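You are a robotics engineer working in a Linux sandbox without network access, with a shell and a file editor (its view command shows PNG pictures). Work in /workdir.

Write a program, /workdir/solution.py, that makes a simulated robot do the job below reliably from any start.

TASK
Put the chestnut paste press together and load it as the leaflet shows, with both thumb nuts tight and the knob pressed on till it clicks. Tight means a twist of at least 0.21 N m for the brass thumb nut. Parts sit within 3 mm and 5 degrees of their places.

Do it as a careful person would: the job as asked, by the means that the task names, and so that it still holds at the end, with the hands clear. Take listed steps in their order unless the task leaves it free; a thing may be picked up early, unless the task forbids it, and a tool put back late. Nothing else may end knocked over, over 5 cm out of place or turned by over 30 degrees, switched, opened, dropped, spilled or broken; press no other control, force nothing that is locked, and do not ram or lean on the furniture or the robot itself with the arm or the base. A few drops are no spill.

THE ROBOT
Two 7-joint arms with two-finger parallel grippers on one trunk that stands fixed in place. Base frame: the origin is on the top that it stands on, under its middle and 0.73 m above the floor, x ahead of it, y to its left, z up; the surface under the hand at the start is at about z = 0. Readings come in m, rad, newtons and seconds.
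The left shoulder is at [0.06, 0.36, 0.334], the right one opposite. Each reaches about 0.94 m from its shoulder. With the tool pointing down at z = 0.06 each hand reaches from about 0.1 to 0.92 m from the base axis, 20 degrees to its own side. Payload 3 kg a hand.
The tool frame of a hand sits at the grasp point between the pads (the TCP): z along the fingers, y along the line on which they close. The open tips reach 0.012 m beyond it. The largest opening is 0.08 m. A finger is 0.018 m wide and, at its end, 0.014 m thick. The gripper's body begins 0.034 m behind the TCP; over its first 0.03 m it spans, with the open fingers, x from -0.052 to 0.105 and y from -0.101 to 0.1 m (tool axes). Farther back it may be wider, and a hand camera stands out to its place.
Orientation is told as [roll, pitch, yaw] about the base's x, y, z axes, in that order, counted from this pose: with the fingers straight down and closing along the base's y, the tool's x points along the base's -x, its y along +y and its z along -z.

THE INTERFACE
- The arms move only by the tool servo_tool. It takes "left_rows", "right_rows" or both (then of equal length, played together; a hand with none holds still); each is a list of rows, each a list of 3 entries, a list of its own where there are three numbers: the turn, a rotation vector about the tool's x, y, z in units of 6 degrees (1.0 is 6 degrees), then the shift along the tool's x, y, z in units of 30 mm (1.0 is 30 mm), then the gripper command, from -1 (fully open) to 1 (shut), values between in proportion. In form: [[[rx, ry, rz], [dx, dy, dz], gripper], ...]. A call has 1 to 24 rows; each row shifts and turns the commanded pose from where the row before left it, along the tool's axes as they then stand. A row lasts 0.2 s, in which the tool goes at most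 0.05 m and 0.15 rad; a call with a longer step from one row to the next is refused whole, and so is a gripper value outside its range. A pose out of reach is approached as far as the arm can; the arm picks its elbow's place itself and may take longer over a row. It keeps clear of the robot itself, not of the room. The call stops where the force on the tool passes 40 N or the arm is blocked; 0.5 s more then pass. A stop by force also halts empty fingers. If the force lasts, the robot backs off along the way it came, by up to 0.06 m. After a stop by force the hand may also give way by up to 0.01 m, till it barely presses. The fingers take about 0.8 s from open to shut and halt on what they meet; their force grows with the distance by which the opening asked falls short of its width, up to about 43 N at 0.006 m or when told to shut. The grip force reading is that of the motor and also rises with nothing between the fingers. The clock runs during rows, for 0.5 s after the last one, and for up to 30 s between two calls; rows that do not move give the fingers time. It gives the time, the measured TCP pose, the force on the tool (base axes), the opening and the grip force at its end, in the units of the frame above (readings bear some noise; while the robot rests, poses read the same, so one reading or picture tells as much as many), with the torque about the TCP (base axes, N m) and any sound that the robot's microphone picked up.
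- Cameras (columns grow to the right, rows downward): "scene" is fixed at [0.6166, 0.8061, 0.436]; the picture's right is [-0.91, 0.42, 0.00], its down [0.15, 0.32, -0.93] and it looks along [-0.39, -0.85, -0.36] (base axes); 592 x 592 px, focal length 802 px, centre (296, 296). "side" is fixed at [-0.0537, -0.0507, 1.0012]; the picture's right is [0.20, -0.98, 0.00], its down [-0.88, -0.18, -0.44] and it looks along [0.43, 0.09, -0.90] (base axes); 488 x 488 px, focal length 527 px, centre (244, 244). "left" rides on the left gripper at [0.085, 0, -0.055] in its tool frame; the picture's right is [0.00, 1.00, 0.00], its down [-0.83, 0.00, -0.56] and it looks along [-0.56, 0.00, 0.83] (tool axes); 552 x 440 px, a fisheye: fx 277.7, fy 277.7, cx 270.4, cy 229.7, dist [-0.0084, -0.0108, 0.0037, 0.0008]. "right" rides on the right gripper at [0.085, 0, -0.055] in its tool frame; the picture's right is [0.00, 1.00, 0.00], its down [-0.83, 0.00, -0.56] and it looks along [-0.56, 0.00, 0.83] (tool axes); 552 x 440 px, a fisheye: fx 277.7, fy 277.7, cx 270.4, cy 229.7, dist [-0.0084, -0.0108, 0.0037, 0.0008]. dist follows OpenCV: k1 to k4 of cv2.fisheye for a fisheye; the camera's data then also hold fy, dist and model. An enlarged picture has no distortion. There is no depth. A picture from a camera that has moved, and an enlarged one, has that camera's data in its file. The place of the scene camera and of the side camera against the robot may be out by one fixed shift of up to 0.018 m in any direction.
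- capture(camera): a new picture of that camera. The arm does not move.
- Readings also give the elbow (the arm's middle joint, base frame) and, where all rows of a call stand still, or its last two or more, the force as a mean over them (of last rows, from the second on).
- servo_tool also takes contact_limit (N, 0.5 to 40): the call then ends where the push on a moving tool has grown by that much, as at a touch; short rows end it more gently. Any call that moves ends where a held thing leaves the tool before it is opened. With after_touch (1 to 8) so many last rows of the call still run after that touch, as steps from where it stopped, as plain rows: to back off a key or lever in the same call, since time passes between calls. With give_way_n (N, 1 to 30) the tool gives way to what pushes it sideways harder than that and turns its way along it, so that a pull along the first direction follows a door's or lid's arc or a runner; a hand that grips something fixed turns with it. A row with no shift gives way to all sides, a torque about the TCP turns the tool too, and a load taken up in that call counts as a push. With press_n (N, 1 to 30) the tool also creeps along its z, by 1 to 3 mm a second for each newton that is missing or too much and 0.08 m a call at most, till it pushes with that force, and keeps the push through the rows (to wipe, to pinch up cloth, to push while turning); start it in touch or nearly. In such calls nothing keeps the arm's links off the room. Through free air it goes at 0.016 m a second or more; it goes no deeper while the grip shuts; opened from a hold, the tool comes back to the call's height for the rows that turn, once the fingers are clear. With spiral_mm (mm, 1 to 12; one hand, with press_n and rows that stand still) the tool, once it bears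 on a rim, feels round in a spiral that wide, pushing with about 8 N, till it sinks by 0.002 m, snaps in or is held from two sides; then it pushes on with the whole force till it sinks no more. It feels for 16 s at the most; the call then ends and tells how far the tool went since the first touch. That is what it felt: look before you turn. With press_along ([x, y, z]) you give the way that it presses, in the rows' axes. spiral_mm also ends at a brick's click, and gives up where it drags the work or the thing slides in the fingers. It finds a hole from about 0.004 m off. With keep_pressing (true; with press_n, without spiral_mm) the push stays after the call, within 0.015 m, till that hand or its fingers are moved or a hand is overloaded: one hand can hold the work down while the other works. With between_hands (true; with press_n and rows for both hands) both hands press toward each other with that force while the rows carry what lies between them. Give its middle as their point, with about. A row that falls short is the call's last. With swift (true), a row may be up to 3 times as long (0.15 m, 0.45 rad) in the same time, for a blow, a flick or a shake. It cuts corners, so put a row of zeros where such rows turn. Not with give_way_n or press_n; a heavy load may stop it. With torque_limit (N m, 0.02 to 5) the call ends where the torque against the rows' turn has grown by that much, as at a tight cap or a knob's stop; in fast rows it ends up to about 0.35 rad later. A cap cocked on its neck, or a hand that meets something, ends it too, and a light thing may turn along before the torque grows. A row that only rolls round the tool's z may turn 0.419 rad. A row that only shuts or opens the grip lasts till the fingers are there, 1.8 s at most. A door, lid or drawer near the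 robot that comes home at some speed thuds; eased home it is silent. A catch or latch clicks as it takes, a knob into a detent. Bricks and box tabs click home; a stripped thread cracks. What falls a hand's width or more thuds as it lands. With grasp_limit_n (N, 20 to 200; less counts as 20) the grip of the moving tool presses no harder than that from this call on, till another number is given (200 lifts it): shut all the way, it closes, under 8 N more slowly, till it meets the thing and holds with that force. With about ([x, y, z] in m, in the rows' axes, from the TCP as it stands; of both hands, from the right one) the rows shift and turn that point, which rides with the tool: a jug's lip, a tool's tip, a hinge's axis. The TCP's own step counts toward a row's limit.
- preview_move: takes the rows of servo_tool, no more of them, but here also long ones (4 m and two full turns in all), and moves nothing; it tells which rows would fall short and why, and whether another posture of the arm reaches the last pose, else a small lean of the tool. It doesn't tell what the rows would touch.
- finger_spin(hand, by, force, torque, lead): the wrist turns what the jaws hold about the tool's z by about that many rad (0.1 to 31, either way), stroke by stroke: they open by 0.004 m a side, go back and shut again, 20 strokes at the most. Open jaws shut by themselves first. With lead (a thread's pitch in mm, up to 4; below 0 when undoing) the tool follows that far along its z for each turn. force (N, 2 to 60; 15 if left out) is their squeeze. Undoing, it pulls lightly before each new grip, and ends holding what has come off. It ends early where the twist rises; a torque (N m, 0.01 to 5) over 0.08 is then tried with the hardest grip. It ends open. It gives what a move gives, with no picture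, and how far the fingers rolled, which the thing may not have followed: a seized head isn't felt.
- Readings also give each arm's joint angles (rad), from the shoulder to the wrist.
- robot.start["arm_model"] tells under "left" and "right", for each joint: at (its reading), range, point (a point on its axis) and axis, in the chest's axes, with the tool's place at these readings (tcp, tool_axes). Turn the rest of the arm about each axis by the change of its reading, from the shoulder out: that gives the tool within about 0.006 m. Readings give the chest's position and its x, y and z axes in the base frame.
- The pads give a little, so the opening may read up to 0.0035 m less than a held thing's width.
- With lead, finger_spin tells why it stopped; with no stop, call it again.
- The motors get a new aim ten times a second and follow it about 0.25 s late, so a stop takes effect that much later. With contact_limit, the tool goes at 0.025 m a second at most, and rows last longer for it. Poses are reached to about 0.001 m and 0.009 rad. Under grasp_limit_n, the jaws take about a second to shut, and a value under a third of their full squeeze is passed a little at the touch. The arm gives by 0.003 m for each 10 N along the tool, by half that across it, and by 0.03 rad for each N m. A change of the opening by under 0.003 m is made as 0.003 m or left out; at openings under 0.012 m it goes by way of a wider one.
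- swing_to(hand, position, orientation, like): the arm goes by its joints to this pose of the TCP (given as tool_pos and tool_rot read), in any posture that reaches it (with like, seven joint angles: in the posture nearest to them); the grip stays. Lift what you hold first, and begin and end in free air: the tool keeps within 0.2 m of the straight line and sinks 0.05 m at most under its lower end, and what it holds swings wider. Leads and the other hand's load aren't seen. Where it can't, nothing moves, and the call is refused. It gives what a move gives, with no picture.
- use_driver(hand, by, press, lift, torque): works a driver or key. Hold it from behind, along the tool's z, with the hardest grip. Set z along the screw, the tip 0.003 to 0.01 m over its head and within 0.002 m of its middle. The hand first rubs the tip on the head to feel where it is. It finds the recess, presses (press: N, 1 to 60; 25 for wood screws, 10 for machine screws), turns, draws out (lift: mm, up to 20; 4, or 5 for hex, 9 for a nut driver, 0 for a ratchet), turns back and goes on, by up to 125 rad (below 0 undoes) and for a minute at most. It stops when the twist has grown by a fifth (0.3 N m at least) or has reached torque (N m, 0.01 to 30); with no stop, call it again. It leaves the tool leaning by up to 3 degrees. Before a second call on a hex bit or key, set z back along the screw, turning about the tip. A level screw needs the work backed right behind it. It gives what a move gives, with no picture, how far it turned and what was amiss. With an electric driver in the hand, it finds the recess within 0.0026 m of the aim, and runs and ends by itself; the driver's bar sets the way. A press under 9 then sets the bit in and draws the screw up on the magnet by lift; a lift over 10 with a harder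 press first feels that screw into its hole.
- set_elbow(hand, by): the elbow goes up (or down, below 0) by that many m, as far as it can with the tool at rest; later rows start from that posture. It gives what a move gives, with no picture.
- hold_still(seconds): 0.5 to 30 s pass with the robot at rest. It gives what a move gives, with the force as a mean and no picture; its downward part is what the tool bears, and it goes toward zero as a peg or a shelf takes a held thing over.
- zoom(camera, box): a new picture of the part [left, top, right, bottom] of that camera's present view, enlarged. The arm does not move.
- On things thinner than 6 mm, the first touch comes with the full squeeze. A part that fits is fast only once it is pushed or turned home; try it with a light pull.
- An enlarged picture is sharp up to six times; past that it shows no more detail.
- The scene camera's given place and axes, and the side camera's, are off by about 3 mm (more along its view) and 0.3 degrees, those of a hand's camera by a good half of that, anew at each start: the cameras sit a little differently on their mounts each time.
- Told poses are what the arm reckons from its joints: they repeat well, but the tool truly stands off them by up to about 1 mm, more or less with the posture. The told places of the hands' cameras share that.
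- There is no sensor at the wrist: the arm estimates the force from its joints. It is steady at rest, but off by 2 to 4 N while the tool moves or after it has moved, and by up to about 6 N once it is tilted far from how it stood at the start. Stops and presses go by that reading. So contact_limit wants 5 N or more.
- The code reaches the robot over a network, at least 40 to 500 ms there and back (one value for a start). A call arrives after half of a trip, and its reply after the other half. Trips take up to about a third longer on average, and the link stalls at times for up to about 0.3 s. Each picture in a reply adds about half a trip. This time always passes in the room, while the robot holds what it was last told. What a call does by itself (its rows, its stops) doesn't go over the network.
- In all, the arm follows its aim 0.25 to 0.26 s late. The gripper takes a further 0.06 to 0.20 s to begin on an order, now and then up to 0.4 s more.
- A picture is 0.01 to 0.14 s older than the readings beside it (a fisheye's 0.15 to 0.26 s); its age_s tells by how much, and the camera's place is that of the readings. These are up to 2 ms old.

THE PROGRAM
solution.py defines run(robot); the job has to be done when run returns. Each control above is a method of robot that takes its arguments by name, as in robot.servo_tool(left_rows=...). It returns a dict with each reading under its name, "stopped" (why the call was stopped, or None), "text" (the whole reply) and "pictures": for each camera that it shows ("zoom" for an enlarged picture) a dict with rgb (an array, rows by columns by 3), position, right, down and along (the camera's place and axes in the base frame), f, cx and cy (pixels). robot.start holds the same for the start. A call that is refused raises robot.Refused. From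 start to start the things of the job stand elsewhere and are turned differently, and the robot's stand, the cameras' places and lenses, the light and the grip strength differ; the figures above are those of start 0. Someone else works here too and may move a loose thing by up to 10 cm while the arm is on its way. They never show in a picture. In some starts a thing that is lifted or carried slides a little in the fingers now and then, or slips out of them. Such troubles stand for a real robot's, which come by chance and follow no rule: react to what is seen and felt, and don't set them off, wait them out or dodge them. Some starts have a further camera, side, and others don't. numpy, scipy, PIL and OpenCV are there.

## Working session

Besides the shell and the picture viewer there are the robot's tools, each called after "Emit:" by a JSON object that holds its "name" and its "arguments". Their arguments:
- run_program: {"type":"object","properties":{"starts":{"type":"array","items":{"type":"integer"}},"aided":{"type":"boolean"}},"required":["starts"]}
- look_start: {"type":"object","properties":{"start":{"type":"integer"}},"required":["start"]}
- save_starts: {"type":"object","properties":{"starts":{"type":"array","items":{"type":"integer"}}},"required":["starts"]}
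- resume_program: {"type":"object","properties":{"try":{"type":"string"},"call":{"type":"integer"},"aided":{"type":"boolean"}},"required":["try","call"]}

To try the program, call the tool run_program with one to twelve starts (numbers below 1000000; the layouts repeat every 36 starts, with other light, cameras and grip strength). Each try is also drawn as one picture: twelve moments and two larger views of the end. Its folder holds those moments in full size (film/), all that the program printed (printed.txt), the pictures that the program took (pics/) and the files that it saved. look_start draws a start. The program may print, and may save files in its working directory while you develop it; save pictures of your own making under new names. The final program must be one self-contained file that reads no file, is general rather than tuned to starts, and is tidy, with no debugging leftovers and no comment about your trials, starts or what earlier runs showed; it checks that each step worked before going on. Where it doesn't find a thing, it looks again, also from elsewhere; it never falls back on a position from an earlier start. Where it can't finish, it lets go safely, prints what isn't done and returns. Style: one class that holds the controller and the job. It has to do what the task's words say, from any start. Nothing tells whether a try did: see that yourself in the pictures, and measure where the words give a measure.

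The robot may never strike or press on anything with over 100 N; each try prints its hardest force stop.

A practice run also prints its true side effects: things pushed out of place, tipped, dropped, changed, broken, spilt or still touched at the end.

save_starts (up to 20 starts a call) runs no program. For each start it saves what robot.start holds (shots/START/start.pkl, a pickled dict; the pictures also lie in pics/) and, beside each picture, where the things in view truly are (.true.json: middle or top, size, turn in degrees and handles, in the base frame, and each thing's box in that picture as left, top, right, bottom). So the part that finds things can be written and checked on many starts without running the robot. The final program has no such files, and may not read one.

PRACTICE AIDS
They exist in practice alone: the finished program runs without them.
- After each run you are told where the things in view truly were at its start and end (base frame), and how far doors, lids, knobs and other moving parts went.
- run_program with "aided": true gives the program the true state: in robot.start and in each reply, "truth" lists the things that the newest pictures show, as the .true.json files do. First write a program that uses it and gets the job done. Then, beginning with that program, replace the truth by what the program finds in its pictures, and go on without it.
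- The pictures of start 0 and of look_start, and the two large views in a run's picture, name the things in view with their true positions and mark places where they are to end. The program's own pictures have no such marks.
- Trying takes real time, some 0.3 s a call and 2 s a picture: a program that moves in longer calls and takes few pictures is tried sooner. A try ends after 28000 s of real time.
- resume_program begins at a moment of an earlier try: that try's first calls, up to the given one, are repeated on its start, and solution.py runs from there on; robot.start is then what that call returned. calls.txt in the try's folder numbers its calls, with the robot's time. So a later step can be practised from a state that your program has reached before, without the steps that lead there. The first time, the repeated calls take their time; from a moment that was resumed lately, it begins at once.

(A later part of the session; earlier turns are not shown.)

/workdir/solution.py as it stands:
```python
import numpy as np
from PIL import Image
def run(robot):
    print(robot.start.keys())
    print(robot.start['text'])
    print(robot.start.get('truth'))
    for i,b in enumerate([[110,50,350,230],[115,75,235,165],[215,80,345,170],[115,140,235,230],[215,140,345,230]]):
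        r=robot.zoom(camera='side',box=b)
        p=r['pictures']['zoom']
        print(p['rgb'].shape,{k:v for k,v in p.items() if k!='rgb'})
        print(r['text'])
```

View /workdir/pics/a.png

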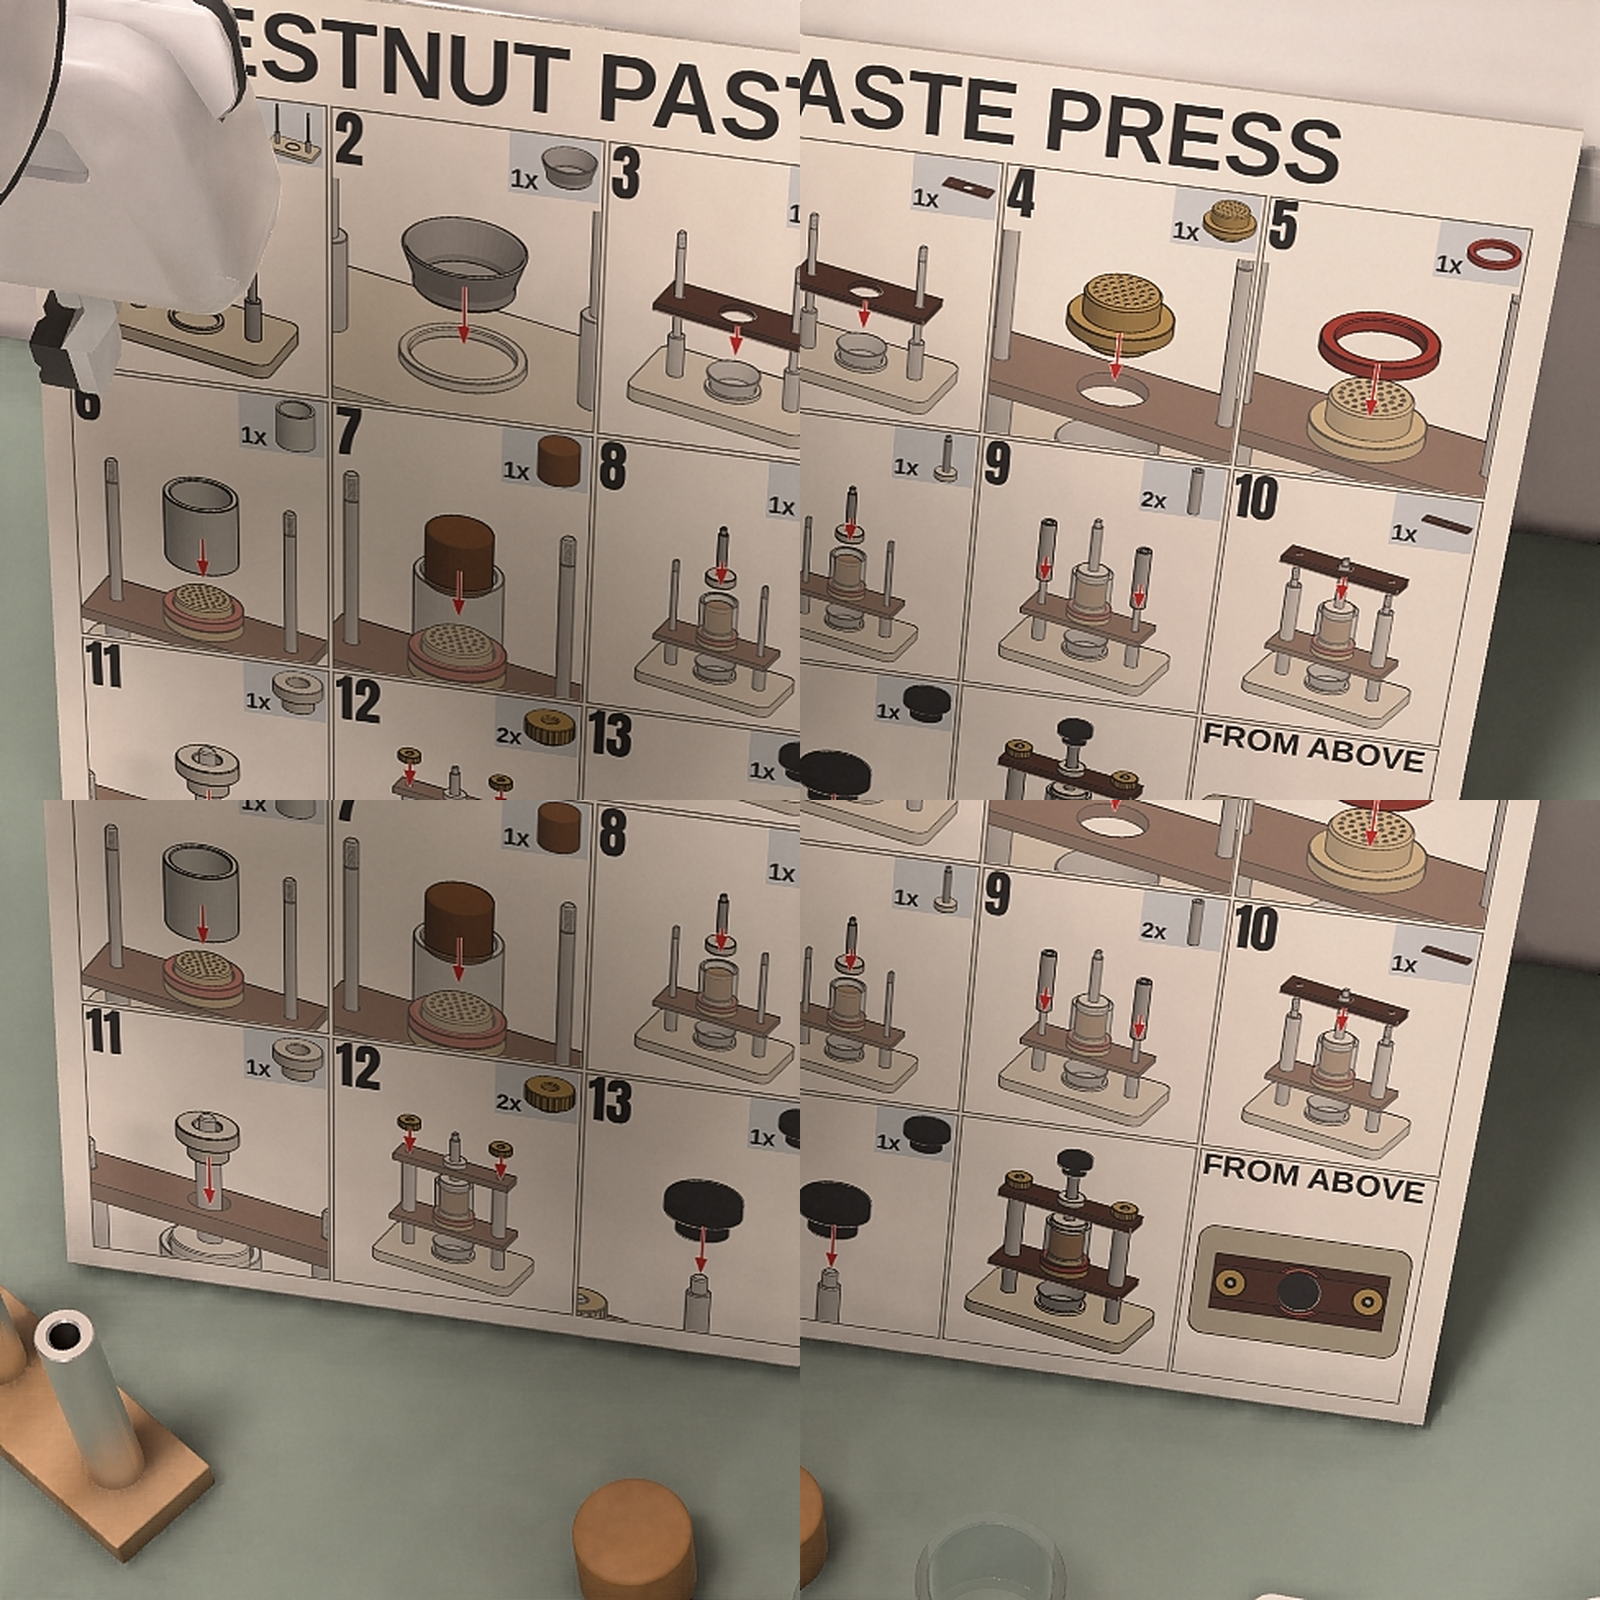

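```bash
cd /workdir; cat > /tmp/l.py <<'EOF'
import json,glob,pickle
import numpy as np
from PIL import Image
for s in range(20):
    d=pickle.load(open(f'shots/{s}/start.pkl','rb'))
    th={}
    for f in glob.glob(f'shots/{s}/pics/*.true.json'):
        for t in json.load(open(f))['things']:
            th[(t['name'],tuple(t['centre']))]=t
    print(s,list(d['pictures']),d['left_tool_pos'],d['right_tool_pos'],d['chest position'],len(th))
    print('   ','; '.join(f"{k[0].split()[-1]} {k[1][0]:.2f},{k[1][1]:.2f},{t['yaw']:.0f}" for k,t in sorted(th.items())))
sizes={}
for s in range(20):
    for f in glob.glob(f'shots/{s}/pics/*.true.json'):
        for t in json.load(open(f))['things']:
            sizes.setdefault(t['name'],set()).add((tuple(t['size']),tuple(t['foot_top_z'])))
for k,v in sizes.items(): print(k,v)
for j in range(2):
  W=Image.new('RGB',(5*400,2*400))
  for i in range(10):
    d=pickle.load(open(f'shots/{i+10*j}/start.pkl','rb'))
    W.paste(Image.fromarray(d['pictures']['scene']['rgb']).resize((400,400)),((i%5)*400,(i//5)*400))
  W.save(f'pics/scenes{j}.png')
EOF
python3 /tmp/l.py
```

```text
0 ['scene', 'right', 'left', 'side'] [0.4487, 0.2751, 0.3499] [0.6483, -0.2237, 0.3284] [-0.0001, -0.0001, 0.334] 16
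    shelf 0.27,0.28,-13; nut 0.38,-0.27,87; nut 0.42,-0.34,-160; cup 0.15,-0.16,-56; roll 0.42,0.11,11; barrel 0.40,0.03,164; bush 0.43,-0.17,98; sleeve 0.42,0.28,-121; sleeve 0.45,0.32,-121; die 0.30,0.17,177; piston 0.21,-0.30,98; base 0.18,0.01,140; leaflet 0.59,0.11,-88; ring 0.31,-0.14,-94; knob 0.46,-0.23,-99; bar 0.29,0.36,-13
1 ['scene', 'right', 'left', 'side'] [0.5448, 0.1292, 0.2467] [0.5393, -0.3124, 0.3107] [0.0001, -0.0001, 0.3339] 16
    shelf 0.25,0.20,33; nut 0.36,-0.17,-77; nut 0.37,-0.25,13; cup 0.26,-0.34,-131; roll 0.18,-0.19,105; barrel 0.40,0.06,-77; bush 0.27,-0.11,11; sleeve 0.39,0.31,-109; sleeve 0.41,0.36,-109; die 0.06,-0.12,-2; piston 0.53,-0.14,49; base 0.17,0.04,1; leaflet 0.58,0.14,-90; ring 0.58,-0.23,171; knob 0.33,0.07,173; bar 0.21,0.27,33
2 ['scene', 'right', 'left', 'side'] [0.6413, 0.2443, 0.2819] [0.5044, -0.1701, 0.3065] [-0.0001, 0.0001, 0.334] 16
    shelf 0.27,0.25,0; nut 0.40,-0.06,175; nut 0.58,-0.25,100; cup 0.12,0.07,121; roll 0.46,-0.14,-153; barrel 0.32,-0.10,19; bush 0.23,-0.13,155; sleeve 0.42,0.29,-68; sleeve 0.44,0.24,-68; die 0.20,-0.04,1; piston 0.44,-0.28,-98; base 0.33,0.10,24; leaflet 0.60,0.13,-89; ring 0.08,-0.19,-175; knob 0.32,-0.31,62; bar 0.27,0.34,0
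3 ['scene', 'right', 'left', 'side'] [0.384, 0.5513, 0.3071] [0.4783, 0.0809, 0.2641] [0.0, 0.0, 0.334] 16
    shelf 0.23,0.47,24; nut 0.35,0.12,90; nut 0.41,0.03,-92; cup 0.44,0.24,69; roll 0.17,0.26,111; barrel 0.16,0.07,-136; bush 0.17,-0.14,-163; sleeve 0.36,0.50,-76; sleeve 0.38,0.44,-76; board 0.41,0.12,-90; die 0.21,-0.04,131; piston 0.51,-0.08,-125; base 0.31,0.29,-90; ring 0.17,0.18,25; knob 0.25,0.11,63; bar 0.20,0.55,24
4 ['scene', 'right', 'left', 'side'] [0.5401, 0.0462, 0.3324] [0.4906, -0.4577, 0.3309] [-0.0001, -0.0001, 0.334] 16
    shelf 0.24,0.19,8; nut 0.02,-0.23,10; nut 0.54,-0.27,-114; cup 0.17,-0.01,-8; roll 0.25,-0.34,110; barrel 0.27,-0.18,16; bush 0.52,-0.44,-168; sleeve 0.36,0.18,-113; sleeve 0.38,0.24,-113; die 0.30,-0.44,-78; piston 0.19,-0.27,106; base 0.35,-0.00,124; leaflet 0.59,0.01,-88; ring 0.33,-0.28,-160; knob 0.43,-0.26,42; bar 0.22,0.27,8
5 ['scene', 'right', 'left', 'side'] [0.5799, 0.0327, 0.2648] [0.5496, -0.3762, 0.3057] [-0.0001, 0.0, 0.3341] 16
    shelf 0.24,0.07,22; nut 0.08,-0.11,100; nut 0.24,-0.25,78; cup 0.26,-0.42,125; roll 0.19,-0.06,-72; barrel 0.51,-0.38,-1; bush 0.17,-0.20,67; sleeve 0.37,0.19,-86; sleeve 0.37,0.14,-86; die 0.43,-0.20,178; piston 0.16,-0.53,-111; base 0.31,-0.11,-88; leaflet 0.58,-0.08,-87; ring 0.31,-0.31,128; knob 0.38,-0.44,64; bar 0.21,0.15,22
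6 ['scene', 'right', 'left', 'side'] [0.4487, 0.4899, 0.3265] [0.558, 0.0437, 0.3401] [0.0, -0.0001, 0.334] 16
    shelf 0.21,0.48,-7; nut 0.35,-0.08,69; nut 0.54,0.07,-131; cup 0.10,0.20,176; roll 0.29,0.12,12; barrel 0.32,-0.01,-177; bush 0.54,0.01,117; sleeve 0.38,0.48,-75; sleeve 0.40,0.42,-75; die 0.18,-0.12,-113; piston 0.29,-0.15,67; base 0.28,0.32,3; leaflet 0.57,0.37,-90; ring 0.09,0.10,32; knob 0.32,0.19,-10; bar 0.22,0.57,-7
7 ['scene', 'right', 'left', 'side'] [0.5403, 0.2947, 0.2994] [0.5738, -0.2219, 0.2735] [0.0, 0.0002, 0.3341] 16
    shelf 0.25,0.27,-20; nut 0.21,-0.09,-177; nut 0.48,-0.20,174; cup 0.20,-0.18,141; roll 0.34,-0.15,-164; barrel 0.46,-0.35,-128; bush 0.30,-0.23,113; sleeve 0.41,0.37,-87; sleeve 0.42,0.31,-87; die 0.07,-0.16,167; piston 0.15,-0.01,55; base 0.29,0.07,107; leaflet 0.58,0.10,-92; ring 0.43,0.10,-106; knob 0.38,-0.35,106; bar 0.28,0.35,-20
8 ['scene', 'right', 'left', 'side'] [0.5521, 0.3938, 0.3155] [0.5069, -0.145, 0.3396] [-0.0, 0.0001, 0.334] 16
    shelf 0.29,0.35,26; nut 0.47,-0.04,1; nut 0.59,-0.07,-21; cup 0.04,0.14,-44; roll 0.41,-0.14,142; barrel 0.10,-0.19,-86; bush 0.34,-0.13,-116; sleeve 0.41,0.35,-93; sleeve 0.42,0.41,-93; die 0.24,-0.14,-136; piston 0.37,-0.21,20; base 0.28,0.18,15; leaflet 0.58,0.20,-90; ring 0.31,-0.02,159; knob 0.21,0.06,-2; bar 0.25,0.43,26
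9 ['scene', 'right', 'left', 'side'] [0.4441, 0.2897, 0.3494] [0.5813, -0.0524, 0.3159] [-0.0, 0.0001, 0.3342] 16
    shelf 0.30,0.38,-7; nut 0.20,-0.14,156; nut 0.32,-0.27,132; cup 0.32,-0.06,150; roll 0.25,0.03,3; barrel 0.15,0.08,131; bush 0.15,-0.20,-110; sleeve 0.43,0.47,-79; sleeve 0.44,0.41,-79; die 0.59,-0.08,-45; piston 0.40,-0.14,31; base 0.31,0.19,51; leaflet 0.60,0.22,-90; ring 0.07,-0.09,93; knob 0.32,-0.14,-166; bar 0.31,0.46,-7
10 ['scene', 'right', 'left', 'side'] [0.4525, 0.3297, 0.3041] [0.62, -0.1114, 0.3368] [-0.0001, -0.0002, 0.3342] 16
    shelf 0.26,0.39,-13; nut 0.14,-0.19,104; nut 0.26,-0.14,37; cup 0.41,-0.23,-99; roll 0.49,-0.17,172; barrel 0.15,-0.01,28; bush 0.08,-0.05,150; sleeve 0.42,0.46,-75; sleeve 0.43,0.41,-75; die 0.17,0.11,-124; piston 0.41,-0.08,-118; base 0.30,0.20,-81; leaflet 0.58,0.22,-87; ring 0.26,0.02,96; knob 0.59,-0.06,-48; bar 0.28,0.47,-13
11 ['scene', 'right', 'left', 'side'] [0.4112, 0.5306, 0.2841] [0.573, 0.1144, 0.3232] [-0.0001, 0.0, 0.3339] 16
    shelf 0.21,0.55,-1; nut 0.20,0.16,-140; nut 0.52,0.02,-162; cup 0.19,0.08,178; roll 0.27,0.18,-1; barrel 0.04,0.13,-57; bush 0.10,0.24,-174; sleeve 0.42,0.58,-85; sleeve 0.42,0.53,-85; block 0.42,0.56,-85; die 0.27,0.25,-69; piston 0.28,0.12,-102; base 0.27,0.41,168; ring 0.39,-0.00,34; knob 0.30,-0.01,-78; bar 0.21,0.63,-1
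12 ['scene', 'right', 'left', 'side'] [0.4595, 0.49, 0.3224] [0.5902, 0.0642, 0.3336] [-0.0001, -0.0001, 0.3341] 16
    shelf 0.26,0.37,14; nut 0.31,-0.24,43; nut 0.33,0.01,-82; cup 0.07,0.19,-98; roll 0.22,0.25,-44; barrel 0.52,-0.14,-57; bush 0.20,-0.04,142; sleeve 0.41,0.36,-96; sleeve 0.42,0.41,-96; die 0.31,-0.07,161; piston 0.30,-0.15,-27; base 0.32,0.14,4; leaflet 0.58,0.15,-90; ring 0.12,0.01,-42; knob 0.15,-0.24,30; bar 0.24,0.46,14
13 ['scene', 'right', 'left', 'side'] [0.4368, 0.5099, 0.3254] [0.5572, 0.0534, 0.3007] [0.0001, 0.0, 0.3342] 16
    shelf 0.21,0.47,-18; nut 0.33,-0.03,-48; nut 0.34,0.13,104; cup 0.17,0.17,-58; roll 0.14,0.01,-144; barrel 0.43,0.22,54; bush 0.47,-0.00,-149; sleeve 0.41,0.34,-90; sleeve 0.41,0.39,-90; die 0.28,0.06,89; piston 0.26,-0.14,-142; base 0.31,0.28,-90; leaflet 0.59,0.30,-88; ring 0.19,0.31,-128; knob 0.27,0.14,97; bar 0.24,0.55,-18
14 ['scene', 'right', 'left', 'side'] [0.6699, 0.0505, 0.2678] [0.3679, -0.3642, 0.3101] [0.0001, -0.0, 0.3341] 16
    shelf 0.20,0.10,-15; nut 0.05,-0.22,89; nut 0.36,-0.40,80; cup 0.07,-0.09,-24; roll 0.38,-0.18,-1; barrel 0.36,-0.10,30; bush 0.31,-0.35,166; sleeve 0.36,0.33,-72; sleeve 0.38,0.28,-72; die 0.22,-0.27,-81; piston 0.19,-0.36,107; base 0.24,-0.09,-87; leaflet 0.53,0.10,-93; ring 0.38,0.04,-169; knob 0.45,-0.24,-166; bar 0.23,0.18,-15
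15 ['scene', 'right', 'left', 'side'] [0.4842, 0.0282, 0.2613] [0.4538, -0.371, 0.3138] [-0.0, 0.0002, 0.3338] 16
    shelf 0.25,0.17,20; nut 0.22,-0.05,2; nut 0.40,-0.35,49; cup 0.18,-0.24,-89; roll 0.32,-0.25,175; barrel 0.27,-0.15,-77; bush 0.16,-0.14,-51; sleeve 0.37,0.15,-89; sleeve 0.37,0.09,-89; die 0.25,0.05,121; piston 0.16,-0.03,-5; base 0.40,-0.05,-92; leaflet 0.57,-0.07,-90; ring 0.27,-0.44,-87; knob 0.31,-0.32,115; bar 0.22,0.25,20
16 ['scene', 'right', 'left', 'side'] [0.5356, 0.4058, 0.2722] [0.5537, -0.0842, 0.3029] [-0.0001, 0.0001, 0.3341] 16
    shelf 0.28,0.35,-4; nut 0.26,-0.05,120; nut 0.34,-0.06,-105; cup 0.08,0.07,-178; roll 0.42,0.19,-95; barrel 0.15,0.12,-86; bush 0.20,-0.28,96; sleeve 0.41,0.32,-93; sleeve 0.42,0.37,-93; block 0.42,0.34,-93; die 0.34,-0.16,108; piston 0.41,0.10,-39; base 0.29,0.15,-92; ring 0.60,-0.20,-170; knob 0.58,-0.13,-179; bar 0.28,0.43,-4
17 ['scene', 'right', 'left', 'side'] [0.6956, 0.0512, 0.2911] [0.4927, -0.3573, 0.2586] [0.0, -0.0, 0.334] 16
    shelf 0.24,0.17,4; nut 0.28,-0.22,-7; nut 0.36,-0.28,-42; cup 0.45,-0.03,10; roll 0.09,-0.02,161; barrel 0.57,-0.38,-104; bush 0.17,-0.03,61; sleeve 0.44,0.18,-84; sleeve 0.44,0.13,-84; die 0.06,-0.22,128; piston 0.17,-0.43,-164; base 0.31,-0.02,-90; leaflet 0.60,-0.10,-90; ring 0.42,0.05,-177; knob 0.39,-0.41,-121; bar 0.23,0.25,4
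18 ['scene', 'right', 'left', 'side'] [0.4108, 0.4428, 0.3562] [0.6155, 0.0349, 0.2496] [0.0001, 0.0002, 0.3339] 16
    shelf 0.29,0.48,5; nut 0.38,-0.03,174; nut 0.46,-0.07,179; cup 0.04,0.13,142; roll 0.24,-0.01,-19; barrel 0.30,0.17,-4; bush 0.14,-0.00,90; sleeve 0.42,0.46,-94; sleeve 0.42,0.51,-94; board 0.41,0.12,-90; die 0.31,0.01,-77; piston 0.16,0.17,160; base 0.34,0.32,1; ring 0.51,0.02,56; knob 0.40,-0.11,162; bar 0.29,0.57,5
19 ['scene', 'right', 'left', 'side'] [0.5357, 0.0237, 0.2935] [0.4445, -0.4393, 0.2495] [0.0001, -0.0001, 0.334] 16
    shelf 0.24,0.23,-5; nut 0.25,-0.34,11; nut 0.30,-0.41,-85; cup 0.10,0.04,74; roll 0.35,-0.33,-60; barrel 0.28,-0.28,100; bush 0.45,-0.38,120; sleeve 0.41,0.18,-77; sleeve 0.43,0.13,-77; die 0.16,-0.25,8; piston 0.55,-0.21,-137; base 0.28,0.01,-91; leaflet 0.59,0.07,-88; ring 0.42,-0.04,-49; knob 0.41,-0.24,131; bar 0.25,0.32,-5
press base {((0.19, 0.11, 0.178), (0.0, 0.178))}
catch cup {((0.054, 0.053, 0.021), (0.0, 0.021))}
barrel shelf {((0.156, 0.056, 0.008), (0.015, 0.023))}
perforated die {((0.054, 0.054, 0.03), (0.0, 0.03))}
red seal ring {((0.054, 0.054, 0.007), (0.0, 0.007))}
clear barrel {((0.049, 0.049, 0.05), (0.0, 0.05))}
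chestnut paste roll {((0.037, 0.037, 0.035), (0.004, 0.039)), ((0.037, 0.037, 0.035), (0.0, 0.035)), ((0.037, 0.037, 0.035), (-0.001, 0.043))}
piston {((0.039, 0.039, 0.085), (0.0, 0.085))}
long sleeve {((0.018, 0.018, 0.082), (0.012, 0.094))}
top bar {((0.156, 0.034, 0.01), (0.015, 0.025))}
guide bush {((0.03, 0.03, 0.018), (0.0, 0.018))}
brass thumb nut {((0.028, 0.028, 0.014), (0.0, 0.014))}
round knob {((0.038, 0.038, 0.025), (0.0, 0.025))}
press leaflet {((0.42, 0.193, 0.265), (0.0, 0.265))}
paste board {((0.056, 0.056, 0.004), (0.0, 0.004))}
peg block {((0.1, 0.04, 0.03), (0.0, 0.03))}
```

View /workdir/pics/scenes0.png

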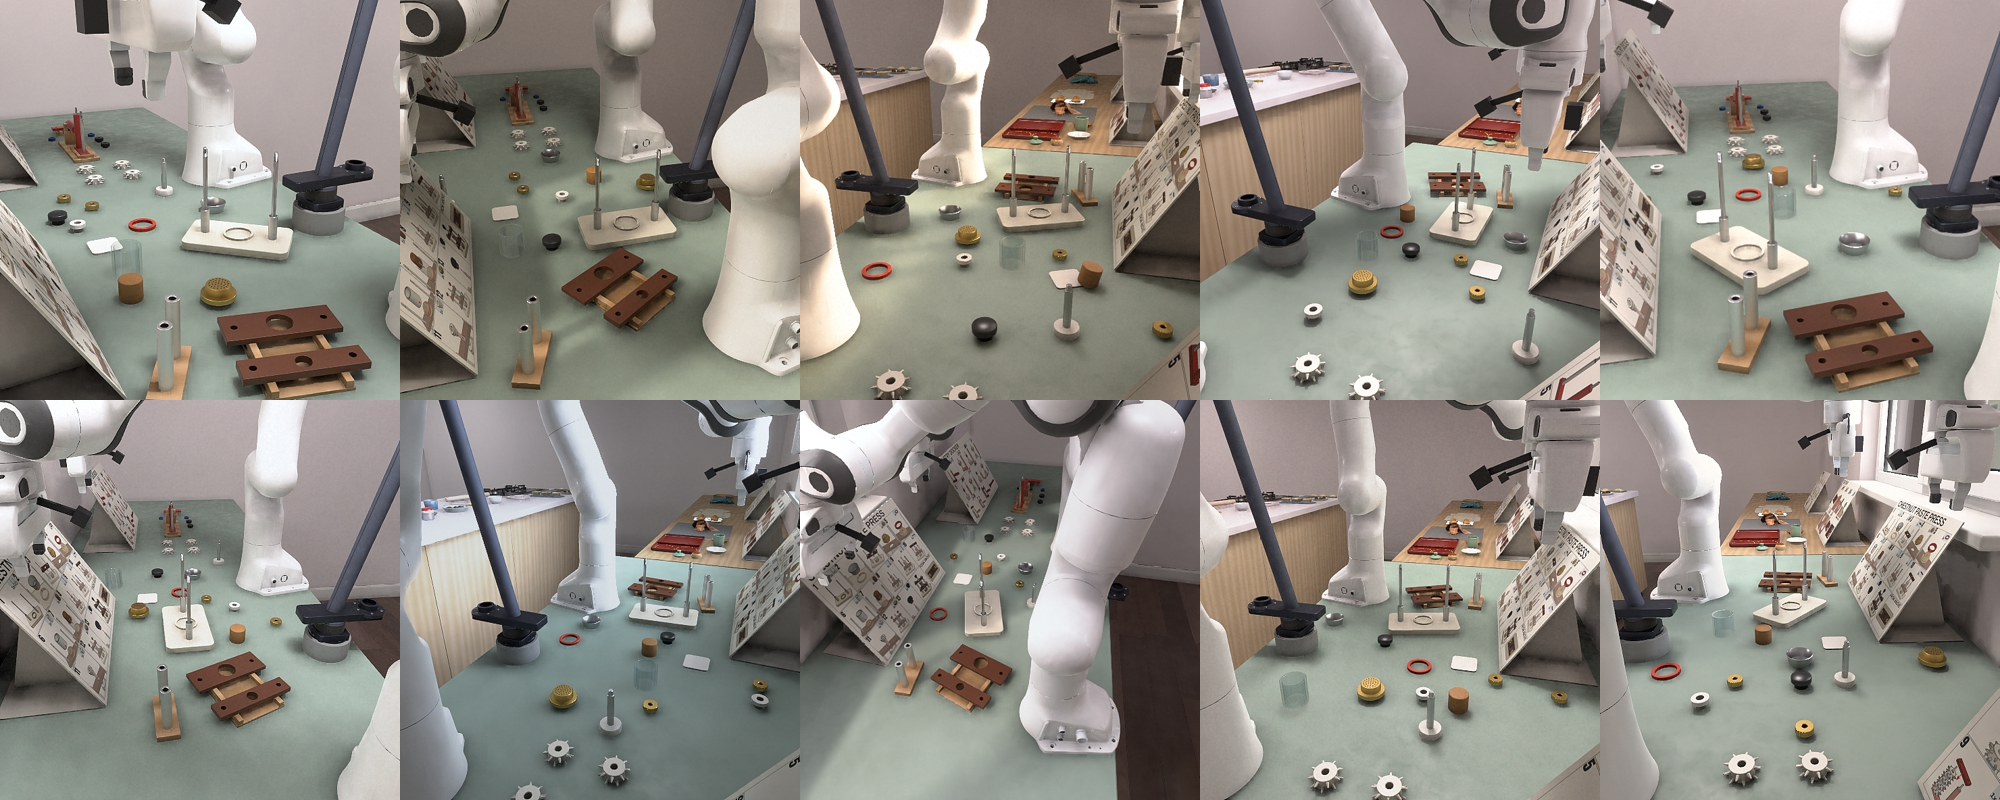

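View /workdir/pics/scenes1.png

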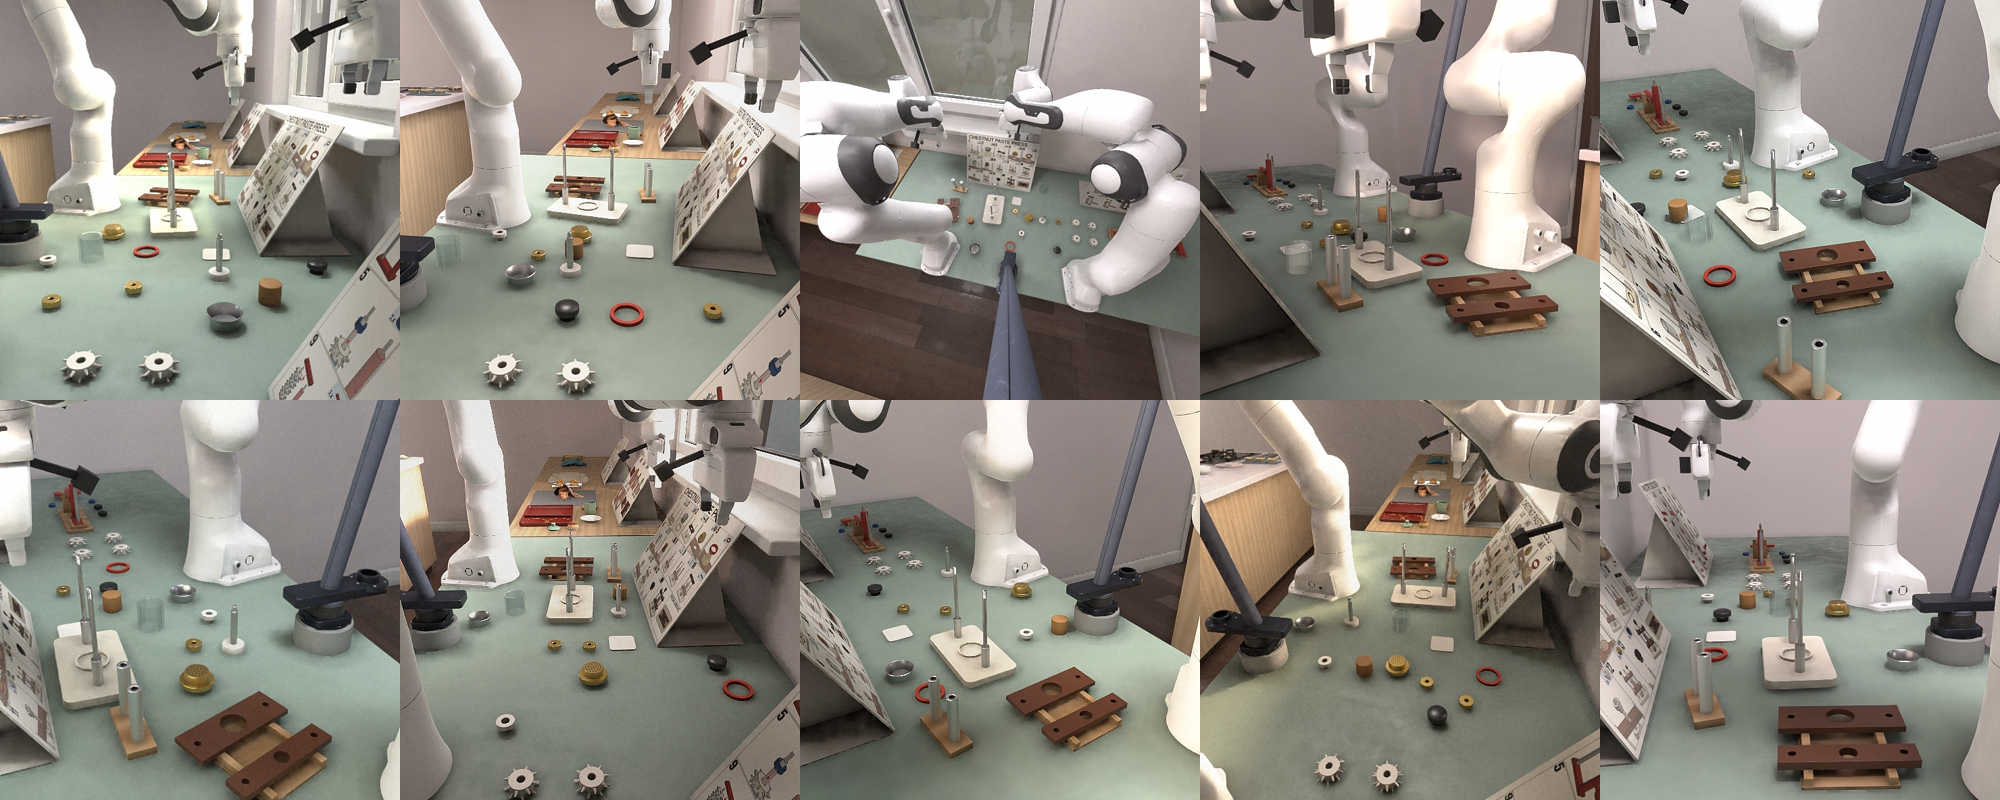

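```bash
mkdir -p /workdir/dev; cd /workdir; cat > dev/base.py <<'EOF'
import numpy as np, cv2, os, pickle, time
from scipy.spatial.transform import Rotation as Rot
R0=np.diag([-1.,1.,-1.])
def rpy2R(r): return Rot.from_euler('xyz',r).as_matrix()@R0
def R2rpy(R): return Rot.from_matrix(R@R0).as_euler('xyz')
def Rz(a): return Rot.from_rotvec([0,0,a]).as_matrix()
def Ry(a): return Rot.from_rotvec([0,a,0]).as_matrix()
def Rx(a): return Rot.from_rotvec([a,0,0]).as_matrix()
D=np.pi/180
def tool(yaw,tilt=0,roll=0): return Rz(yaw*D)@Ry(tilt*D)@Rx(roll*D)@R0
CAMP=np.array([0.085,0,-0.055])
def project(pic,P):
    P=np.atleast_2d(P)-np.array(pic['position'])
    x=P@np.array(pic['right']);y=P@np.array(pic['down']);z=P@np.array(pic['along'])
    if pic.get('model')=='fisheye':
        r=np.hypot(x,y)+1e-12;th=np.arctan2(r,z);k=pic['dist']
        td=th*(1+k[0]*th**2+k[1]*th**4+k[2]*th**6+k[3]*th**8)
        return np.c_[pic['f']*td*x/r+pic['cx'],pic['fy']*td*y/r+pic['cy']]
    return np.c_[pic['f']*x/z+pic['cx'],pic['f']*y/z+pic['cy']]
class X:
    def __init__(s,robot):
        s.robot=robot;s.r=robot.start;s.g={h:1-2*s.r[h+'_opening']/0.08 for h in('left','right')}
        s.truth={}
        s.cam={}
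        s.upd(robot.start)
    def upd(s,r):
        if 'left_tool_pos' in r: s.r=r
        for t in r.get('truth',[]) or []:
            s.truth.setdefault(t['name'],[])
            s.truth[t['name']]=[u for u in s.truth[t['name']] if np.linalg.norm(np.array(u['centre'])-t['centre'])>0.02]+[t]
        for k,p in (r.get('pictures') or {}).items(): s.cam[k]=p
        return r
    def pose(s,h): return np.array(s.r[h+'_tool_pos']),rpy2R(s.r[h+'_tool_rot'])
    def rows(s,h,p,R,step=0.04,ang=0.14,frm=None):
        p0,Ra=frm or s.pose(h)
        rv=Rot.from_matrix(Ra.T@R).as_rotvec()
        n=max(1,int(np.ceil(max(np.linalg.norm(p-p0)/step,np.linalg.norm(rv)/ang))))
        out=[];Rc=Ra
        for i in range(n):
            out.append([list(rv/n/(6*D)),list(Rc.T@(p-p0)/n/0.03),float(np.clip(s.g[h],-1,1))])
            Rc=Rc@Rot.from_rotvec(rv/n).as_matrix()
        return out
    def move(s,h,p,R=None,step=0.04,**kw):
        p=np.array(p,float)
        if R is None: R=s.pose(h)[1]
        rows=s.rows(h,p,R,step)
        for i in range(0,len(rows),24):
            r=s.upd(s.robot.servo_tool(**{h+'_rows':rows[i:i+24]},**kw))
            if r['stopped']: break
        q,Q=s.pose(h)
        print(h,'move',np.round(p,4),'err mm',np.round((q-p)*1000,1),'rot',np.round(Rot.from_matrix(Q@R.T).as_rotvec(),4),'F',r[h+'_contact_force'],r['stopped'],list(r.get('pictures',{})),'t',r['t'])
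        return r
    def grip(s,h,w,**kw):
        s.g[h]=1-2*w/0.08
        r=s.upd(s.robot.servo_tool(**{h+'_rows':[[[0,0,0],[0,0,0],s.g[h]]]},**kw))
        print(h,'grip',w,r[h+'_opening'],r[h+'_gripper_force'],r[h+'_contact_force'],r['stopped'])
        return r
    def nominal(s,h):
        p,R=s.pose(h);c=dict(s.robot.start['pictures'][h]) if h in s.robot.start.get('pictures',{}) else dict(f=277.7,fy=277.7,cx=270.4,cy=229.7,dist=[0,0,0,0],model='fisheye')
        a=34.2*D
        c.update(position=p+R@CAMP,right=R[:,1],down=R@[-np.cos(a),0,-np.sin(a)],along=R@[-np.sin(a),0,np.cos(a)])
        return c
    def zoom(s,cam,P,rad):
        c=s.nominal(cam) if cam in('left','right') else s.cam[cam]
        u=project(c,P)[0];w=c['f']*rad/np.linalg.norm(np.array(P)-c['position'])
        box=[float(u[0]-w),float(u[1]-w),float(u[0]+w),float(u[1]+w)]
        r=s.robot.zoom(camera=cam,box=box);s.upd(r)
        p=r['pictures']['zoom']
        print('zoom',cam,np.round(box),p['rgb'].shape,p['f'],p['cx'],p['cy'],p['along'],r['text'])
        return p
    def view(s,h,P,yaw,tilt,dist,off=0):
        R=tool(yaw,tilt);a=(34.2+off)*D
        d=R@[-np.sin(a),0,np.cos(a)]
        return s.move(h,np.array(P)-d*dist-R@CAMP,R)
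EOF
cat > dev/e1.py <<'EOF'
def run(robot):
    print(os.getcwd(),os.listdir('.'),[m for m in dir(robot) if m[0]!='_'])
    x=X(robot)
    T=lambda n,i=0: np.array(x.truth[n][i]['centre'])
    r=x.move('left',[0.42,0.27,0.3],tool(0))
    print(r['text'])
    r=x.move('right',[0.45,-0.27,0.25],tool(0))
    t0=time.time()
    r=robot.capture(camera='right');print(r['text'],r.keys(),time.time()-t0)
    for n,rad in (('brass thumb nut',0.022),('round knob',0.028),('guide bush',0.024),('red seal ring',0.035)):
        P=T(n)
        x.view('right',P,0,0,0.16,8)
        x.zoom('right',P,rad)
    x.move('right',[0.40,-0.3,0.25],tool(0))
    x.move('right',[0.35,0.0,0.35],tool(90))
    x.zoom('scene',[0.35,0,0.42],0.2)
    x.zoom('scene',[0.42,0.27,0.36],0.15)
    r=robot.capture(camera='scene')
    r=robot.capture(camera='left')
    r=robot.capture(camera='right')
EOF
cat dev/base.py dev/e1.py > solution.py
```

```text
(no output)
```

Emit:
{"name": "run_program", "arguments": {"starts": [0], "aided": true}}

```text
start 0: the program crashed; ended at 20 s after 14 calls; force stops 0; side effects: none; picture: runs/003_start0/film.png
truly, at the start (base frame, m): press base middle [0.181, 0.006, 0.089], turned 140.0 degrees; catch cup middle [0.152, -0.158, 0.01], turned -56.0 degrees; barrel shelf middle [0.269, 0.281, 0.019], turned -13.0 degrees; perforated die middle [0.302, 0.167, 0.015], turned 177.0 degrees; red seal ring middle [0.314, -0.142, 0.004], turned -94.0 degrees; clear barrel middle [0.398, 0.026, 0.025], turned 164.0 degrees; chestnut paste roll middle [0.417, 0.106, 0.018], turned 11.0 degrees; piston middle [0.206, -0.3, 0.043], turned 98.0 degrees; long sleeve middle [0.446, 0.323, 0.053], turned -121.0 degrees; long sleeve middle [0.418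, 0.275, 0.053], turned -121.0 degrees; top bar middle [0.289, 0.365, 0.02], turned -13.0 degrees; guide bush middle [0.433, -0.175, 0.009], turned 98.0 degrees; brass thumb nut middle [0.38, -0.273, 0.007], turned 87.0 degrees; brass thumb nut middle [0.425, -0.343, 0.007], turned -160.0 degrees; round knob middle [0.461, -0.23, 0.013], turned -99.0 degrees; press leaflet middle [0.595, 0.109, 0.133], turned -88.0 degrees
truly, at the end (base frame, m): press base middle [0.181, 0.006, 0.089], turned 140.0 degrees; catch cup middle [0.152, -0.158, 0.01], turned -56.0 degrees; barrel shelf middle [0.269, 0.281, 0.019], turned -13.0 degrees; perforated die middle [0.302, 0.167, 0.015], turned 177.0 degrees; red seal ring middle [0.314, -0.142, 0.004], turned -94.0 degrees; clear barrel middle [0.398, 0.026, 0.025], turned 164.0 degrees; chestnut paste roll middle [0.417, 0.106, 0.018], turned 11.0 degrees; piston middle [0.206, -0.3, 0.043], turned 98.0 degrees; long sleeve middle [0.446, 0.323, 0.053], turned -121.0 degrees; long sleeve middle [0.418, 0.275, 0.053], turned -121.0 degrees; top bar middle [0.289, 0.365, 0.02], turned -13.0 degrees; guide bush middle [0.433, -0.175, 0.009], turned 98.0 degrees; brass thumb nut middle [0.38, -0.273, 0.007], turned 87.0 degrees; brass thumb nut middle [0.425, -0.343, 0.007], turned -160.0 degrees; round knob middle [0.461, -0.23, 0.013], turned -99.0 degrees; peg block middle [0.432, 0.299, 0.015], turned -121.0 degrees
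right_opening: 0.08
right_gripper_force: 0.1
right_joint angles: [0.131, 0.171, 0.103, 1.861, -0.021, 1.11, 0.243]
right_elbow: [0.1919, -0.3339, 0.6309]
left joints allow a turn about the tool's z of: [4.712, -2.618]
chest position: [-0.0001, -0.0001, 0.334]
chest axes: [[1.0, 0.0, 0.0], [0.0, 1.0, 0.0], [0.0, 0.0, 1.0]]
right move [ 0.45 -0.27  0.25] err mm [-0.5 -0.4 -0.3] rot [-0.    -0.005 -0.002] F [-0.2, -0.7, 0.5] None [] t 3.4
taken dict_keys(['stopped', 'text', 'taken', 'truth', 'pictures']) 0.8151159286499023
right move [ 0.3575 -0.273   0.0705] err mm [-1.1  0.4  1.6] rot [ 0.003  0.009 -0.002] F [-0.5, 1.4, -0.3] None [] t 6.3
zoom right [232. 231. 307. 307.] (552, 552, 3) 1965.3 282.8 -12.3 [ 0.555   0.0017 -0.8319] 7.08 times; it has an f, cx and cy of its own
right move [ 0.4385 -0.23    0.0765] err mm [ 0.5  0.6 -0.1] rot [-0.003 -0.002  0.007] F [-1.4, -0.2, 0.6] None [] t 8.4
zoom right [221. 219. 318. 317.] (552, 552, 3) 1501.2 281.1 59.3 [ 0.5661  0.0021 -0.8243] 5.41 times; it has an f, cx and cy of its own
right move [ 0.4105 -0.175   0.0725] err mm [-0.2 -0.4 -0.2] rot [ 0.     0.    -0.009] F [-1.5, -1.1, -0.1] None [] t 10.5
zoom right [230. 227. 313. 311.] (552, 552, 3) 1770.9 268.7 14.9 [ 0.5612 -0.0023 -0.8277] 6.38 times; it has an f, cx and cy of its own
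right move [ 0.2915 -0.142   0.0675] err mm [-0.9 -1.2  0.5] rot [ 0.002 -0.004  0.007] F [-2.0, 0.7, -1.7] None [] t 12.9
zoom right [212. 208. 332. 329.] (552, 552, 3) 1190.8 268.2 95.6 [ 0.5631  0.0056 -0.8264] 4.29 times; it has an f, cx and cy of its own
right move [ 0.4  -0.3   0.25] err mm [ 1.   0.9 -0.4] rot [0.002 0.002 0.003] F [-0.6, 0.4, 1.2] None [] t 15.8
right move [0.35 0.   0.35] err mm [ 1.1  0.4 -0.9] rot [-0.007   0.002   0.0002] F [-2.2, -0.3, 0.1] None [] t 19.4
Traceback (most recent call last):
  File "solution.py", line 90, in run
    x.zoom('scene',[0.35,0,0.42],0.2)
    ~~~~~~^^^^^^^^^^^^^^^^^^^^^^^^^^^
  File "solution.py", line 67, in zoom
    r=s.robot.zoom(camera=cam,box=box);s.upd(r)
Refused: -181.4587652296708 is not a number from 0 to 592
```

```bash
cd /workdir; head -30 runs/003_start0/printed.txt; cat runs/003_start0/calls.txt | cut -c1-200; ls runs/003_start0/pics; cat > dev/mont.py <<'EOF'
import sys,glob
from PIL import Image,ImageDraw
# usage: mont.py out size cols files...
out,size,cols=sys.argv[1],int(sys.argv[2]),int(sys.argv[3]);fs=sys.argv[4:]
rows=(len(fs)+cols-1)//cols
W=Image.new('RGB',(cols*size,rows*size))
for i,f in enumerate(fs):
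    m=Image.open(f).convert('RGB');k=size/max(m.size);m=m.resize((int(m.size[0]*k),int(m.size[1]*k)),Image.LANCZOS)
    ImageDraw.Draw(m).text((3,3),f.split('/')[-1],fill=(255,255,0))
    W.paste(m,((i%cols)*size,(i//cols)*size))
W.save(out)
EOF
python3 dev/mont.py pics/a.png 552 3 runs/003_start0/pics/*zoom.png runs/003_start0/pics/00[1-9]_right.png
```

```text
/workdir/runs/003_start0 ['.link', 'solution.py', 'printed.txt', 'pics'] ['Refused', 'start']
left move [0.42 0.27 0.3 ] err mm [-0.4  0.1  0.1] rot [0. 0. 0.] F [-2.0, 0.1, -0.4] None [] t 1.2
t: 1.2
left_tool_pos: [0.4196, 0.2701, 0.3001]
left_tool_rot: [0.0, 0.0, 0.0]
left_contact_force: [-2.0, 0.1, -0.4]
left_wrist_torque: [0.02, -0.22, -0.17]
left_opening: 0.08
left_gripper_force: 0.0
left_joint angles: [0.15, -0.517, 0.093, 2.667, 0.054, 0.99, 0.201]
left_elbow: [-0.0252, 0.3651, 0.6489]
right_tool_pos: [0.6483, -0.2237, 0.3283]
right_tool_rot: [-0.002, -0.002, -0.002]
right_contact_force: [0.1, 0.0, -0.2]
right_wrist_torque: [0.0, 0.01, 0.0]
right_opening: 0.08
right_gripper_force: 0.1
right_joint angles: [0.131, 0.171, 0.103, 1.861, -0.021, 1.11, 0.243]
right_elbow: [0.1919, -0.3339, 0.6309]
left joints allow a turn about the tool's z of: [4.712, -2.618]
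chest position: [-0.0001, -0.0001, 0.334]
chest axes: [[1.0, 0.0, 0.0], [0.0, 1.0, 0.0], [0.0, 0.0, 1.0]]
right move [ 0.45 -0.27  0.25] err mm [-0.5 -0.4 -0.3] rot [-0.    -0.005 -0.002] F [-0.2, -0.7, 0.5] None [] t 3.4
taken dict_keys(['stopped', 'text', 'taken', 'truth', 'pictures']) 0.8151159286499023
right move [ 0.3575 -0.273   0.0705] err mm [-1.1  0.4  1.6] rot [ 0.003  0.009 -0.002] F [-0.5, 1.4, -0.3] None [] t 6.3
zoom right [232. 231. 307. 307.] (552, 552, 3) 1965.3 282.8 -12.3 [ 0.555   0.0017 -0.8319] 7.08 times; it has an f, cx and cy of its own
right move [ 0.4385 -0.23    0.0765] err mm [ 0.5  0.6 -0.1] rot [-0.003 -0.002  0.007] F [-1.4, -0.2, 0.6] None [] t 8.4
zoom right [221. 219. 318. 317.] (552, 552, 3) 1501.2 281.1 59.3 [ 0.5661  0.0021 -0.8243] 5.41 times; it has an f, cx and cy of its own
right move [ 0.4105 -0.175   0.0725] err mm [-0.2 -0.4 -0.2] rot [ 0.     0.    -0.009] F [-1.5, -1.1, -0.1] None [] t 10.5
zoom right [230. 227. 313. 311.] (552, 552, 3) 1770.9 268.7 14.9 [ 0.5612 -0.0023 -0.8277] 6.38 times; it has an f, cx and cy of its own
1 1.2 s servo_tool
2 3.4 s servo_tool
3 3.9 s capture
4 6.3 s servo_tool
5 6.7 s zoom
6 8.4 s servo_tool
7 8.9 s zoom
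8 10.5 s servo_tool
9 10.9 s zoom
10 12.9 s servo_tool
11 13.3 s zoom
12 15.8 s servo_tool
13 19.4 s servo_tool
000_left.json
000_left.png
000_right.json
000_right.png
000_scene.json
000_scene.png
000_side.json
000_side.png
003_right.json
003_right.png
006_zoom.json
006_zoom.png
008_zoom.json
008_zoom.png
010_zoom.json
010_zoom.png
013_zoom.json
013_zoom.png
```

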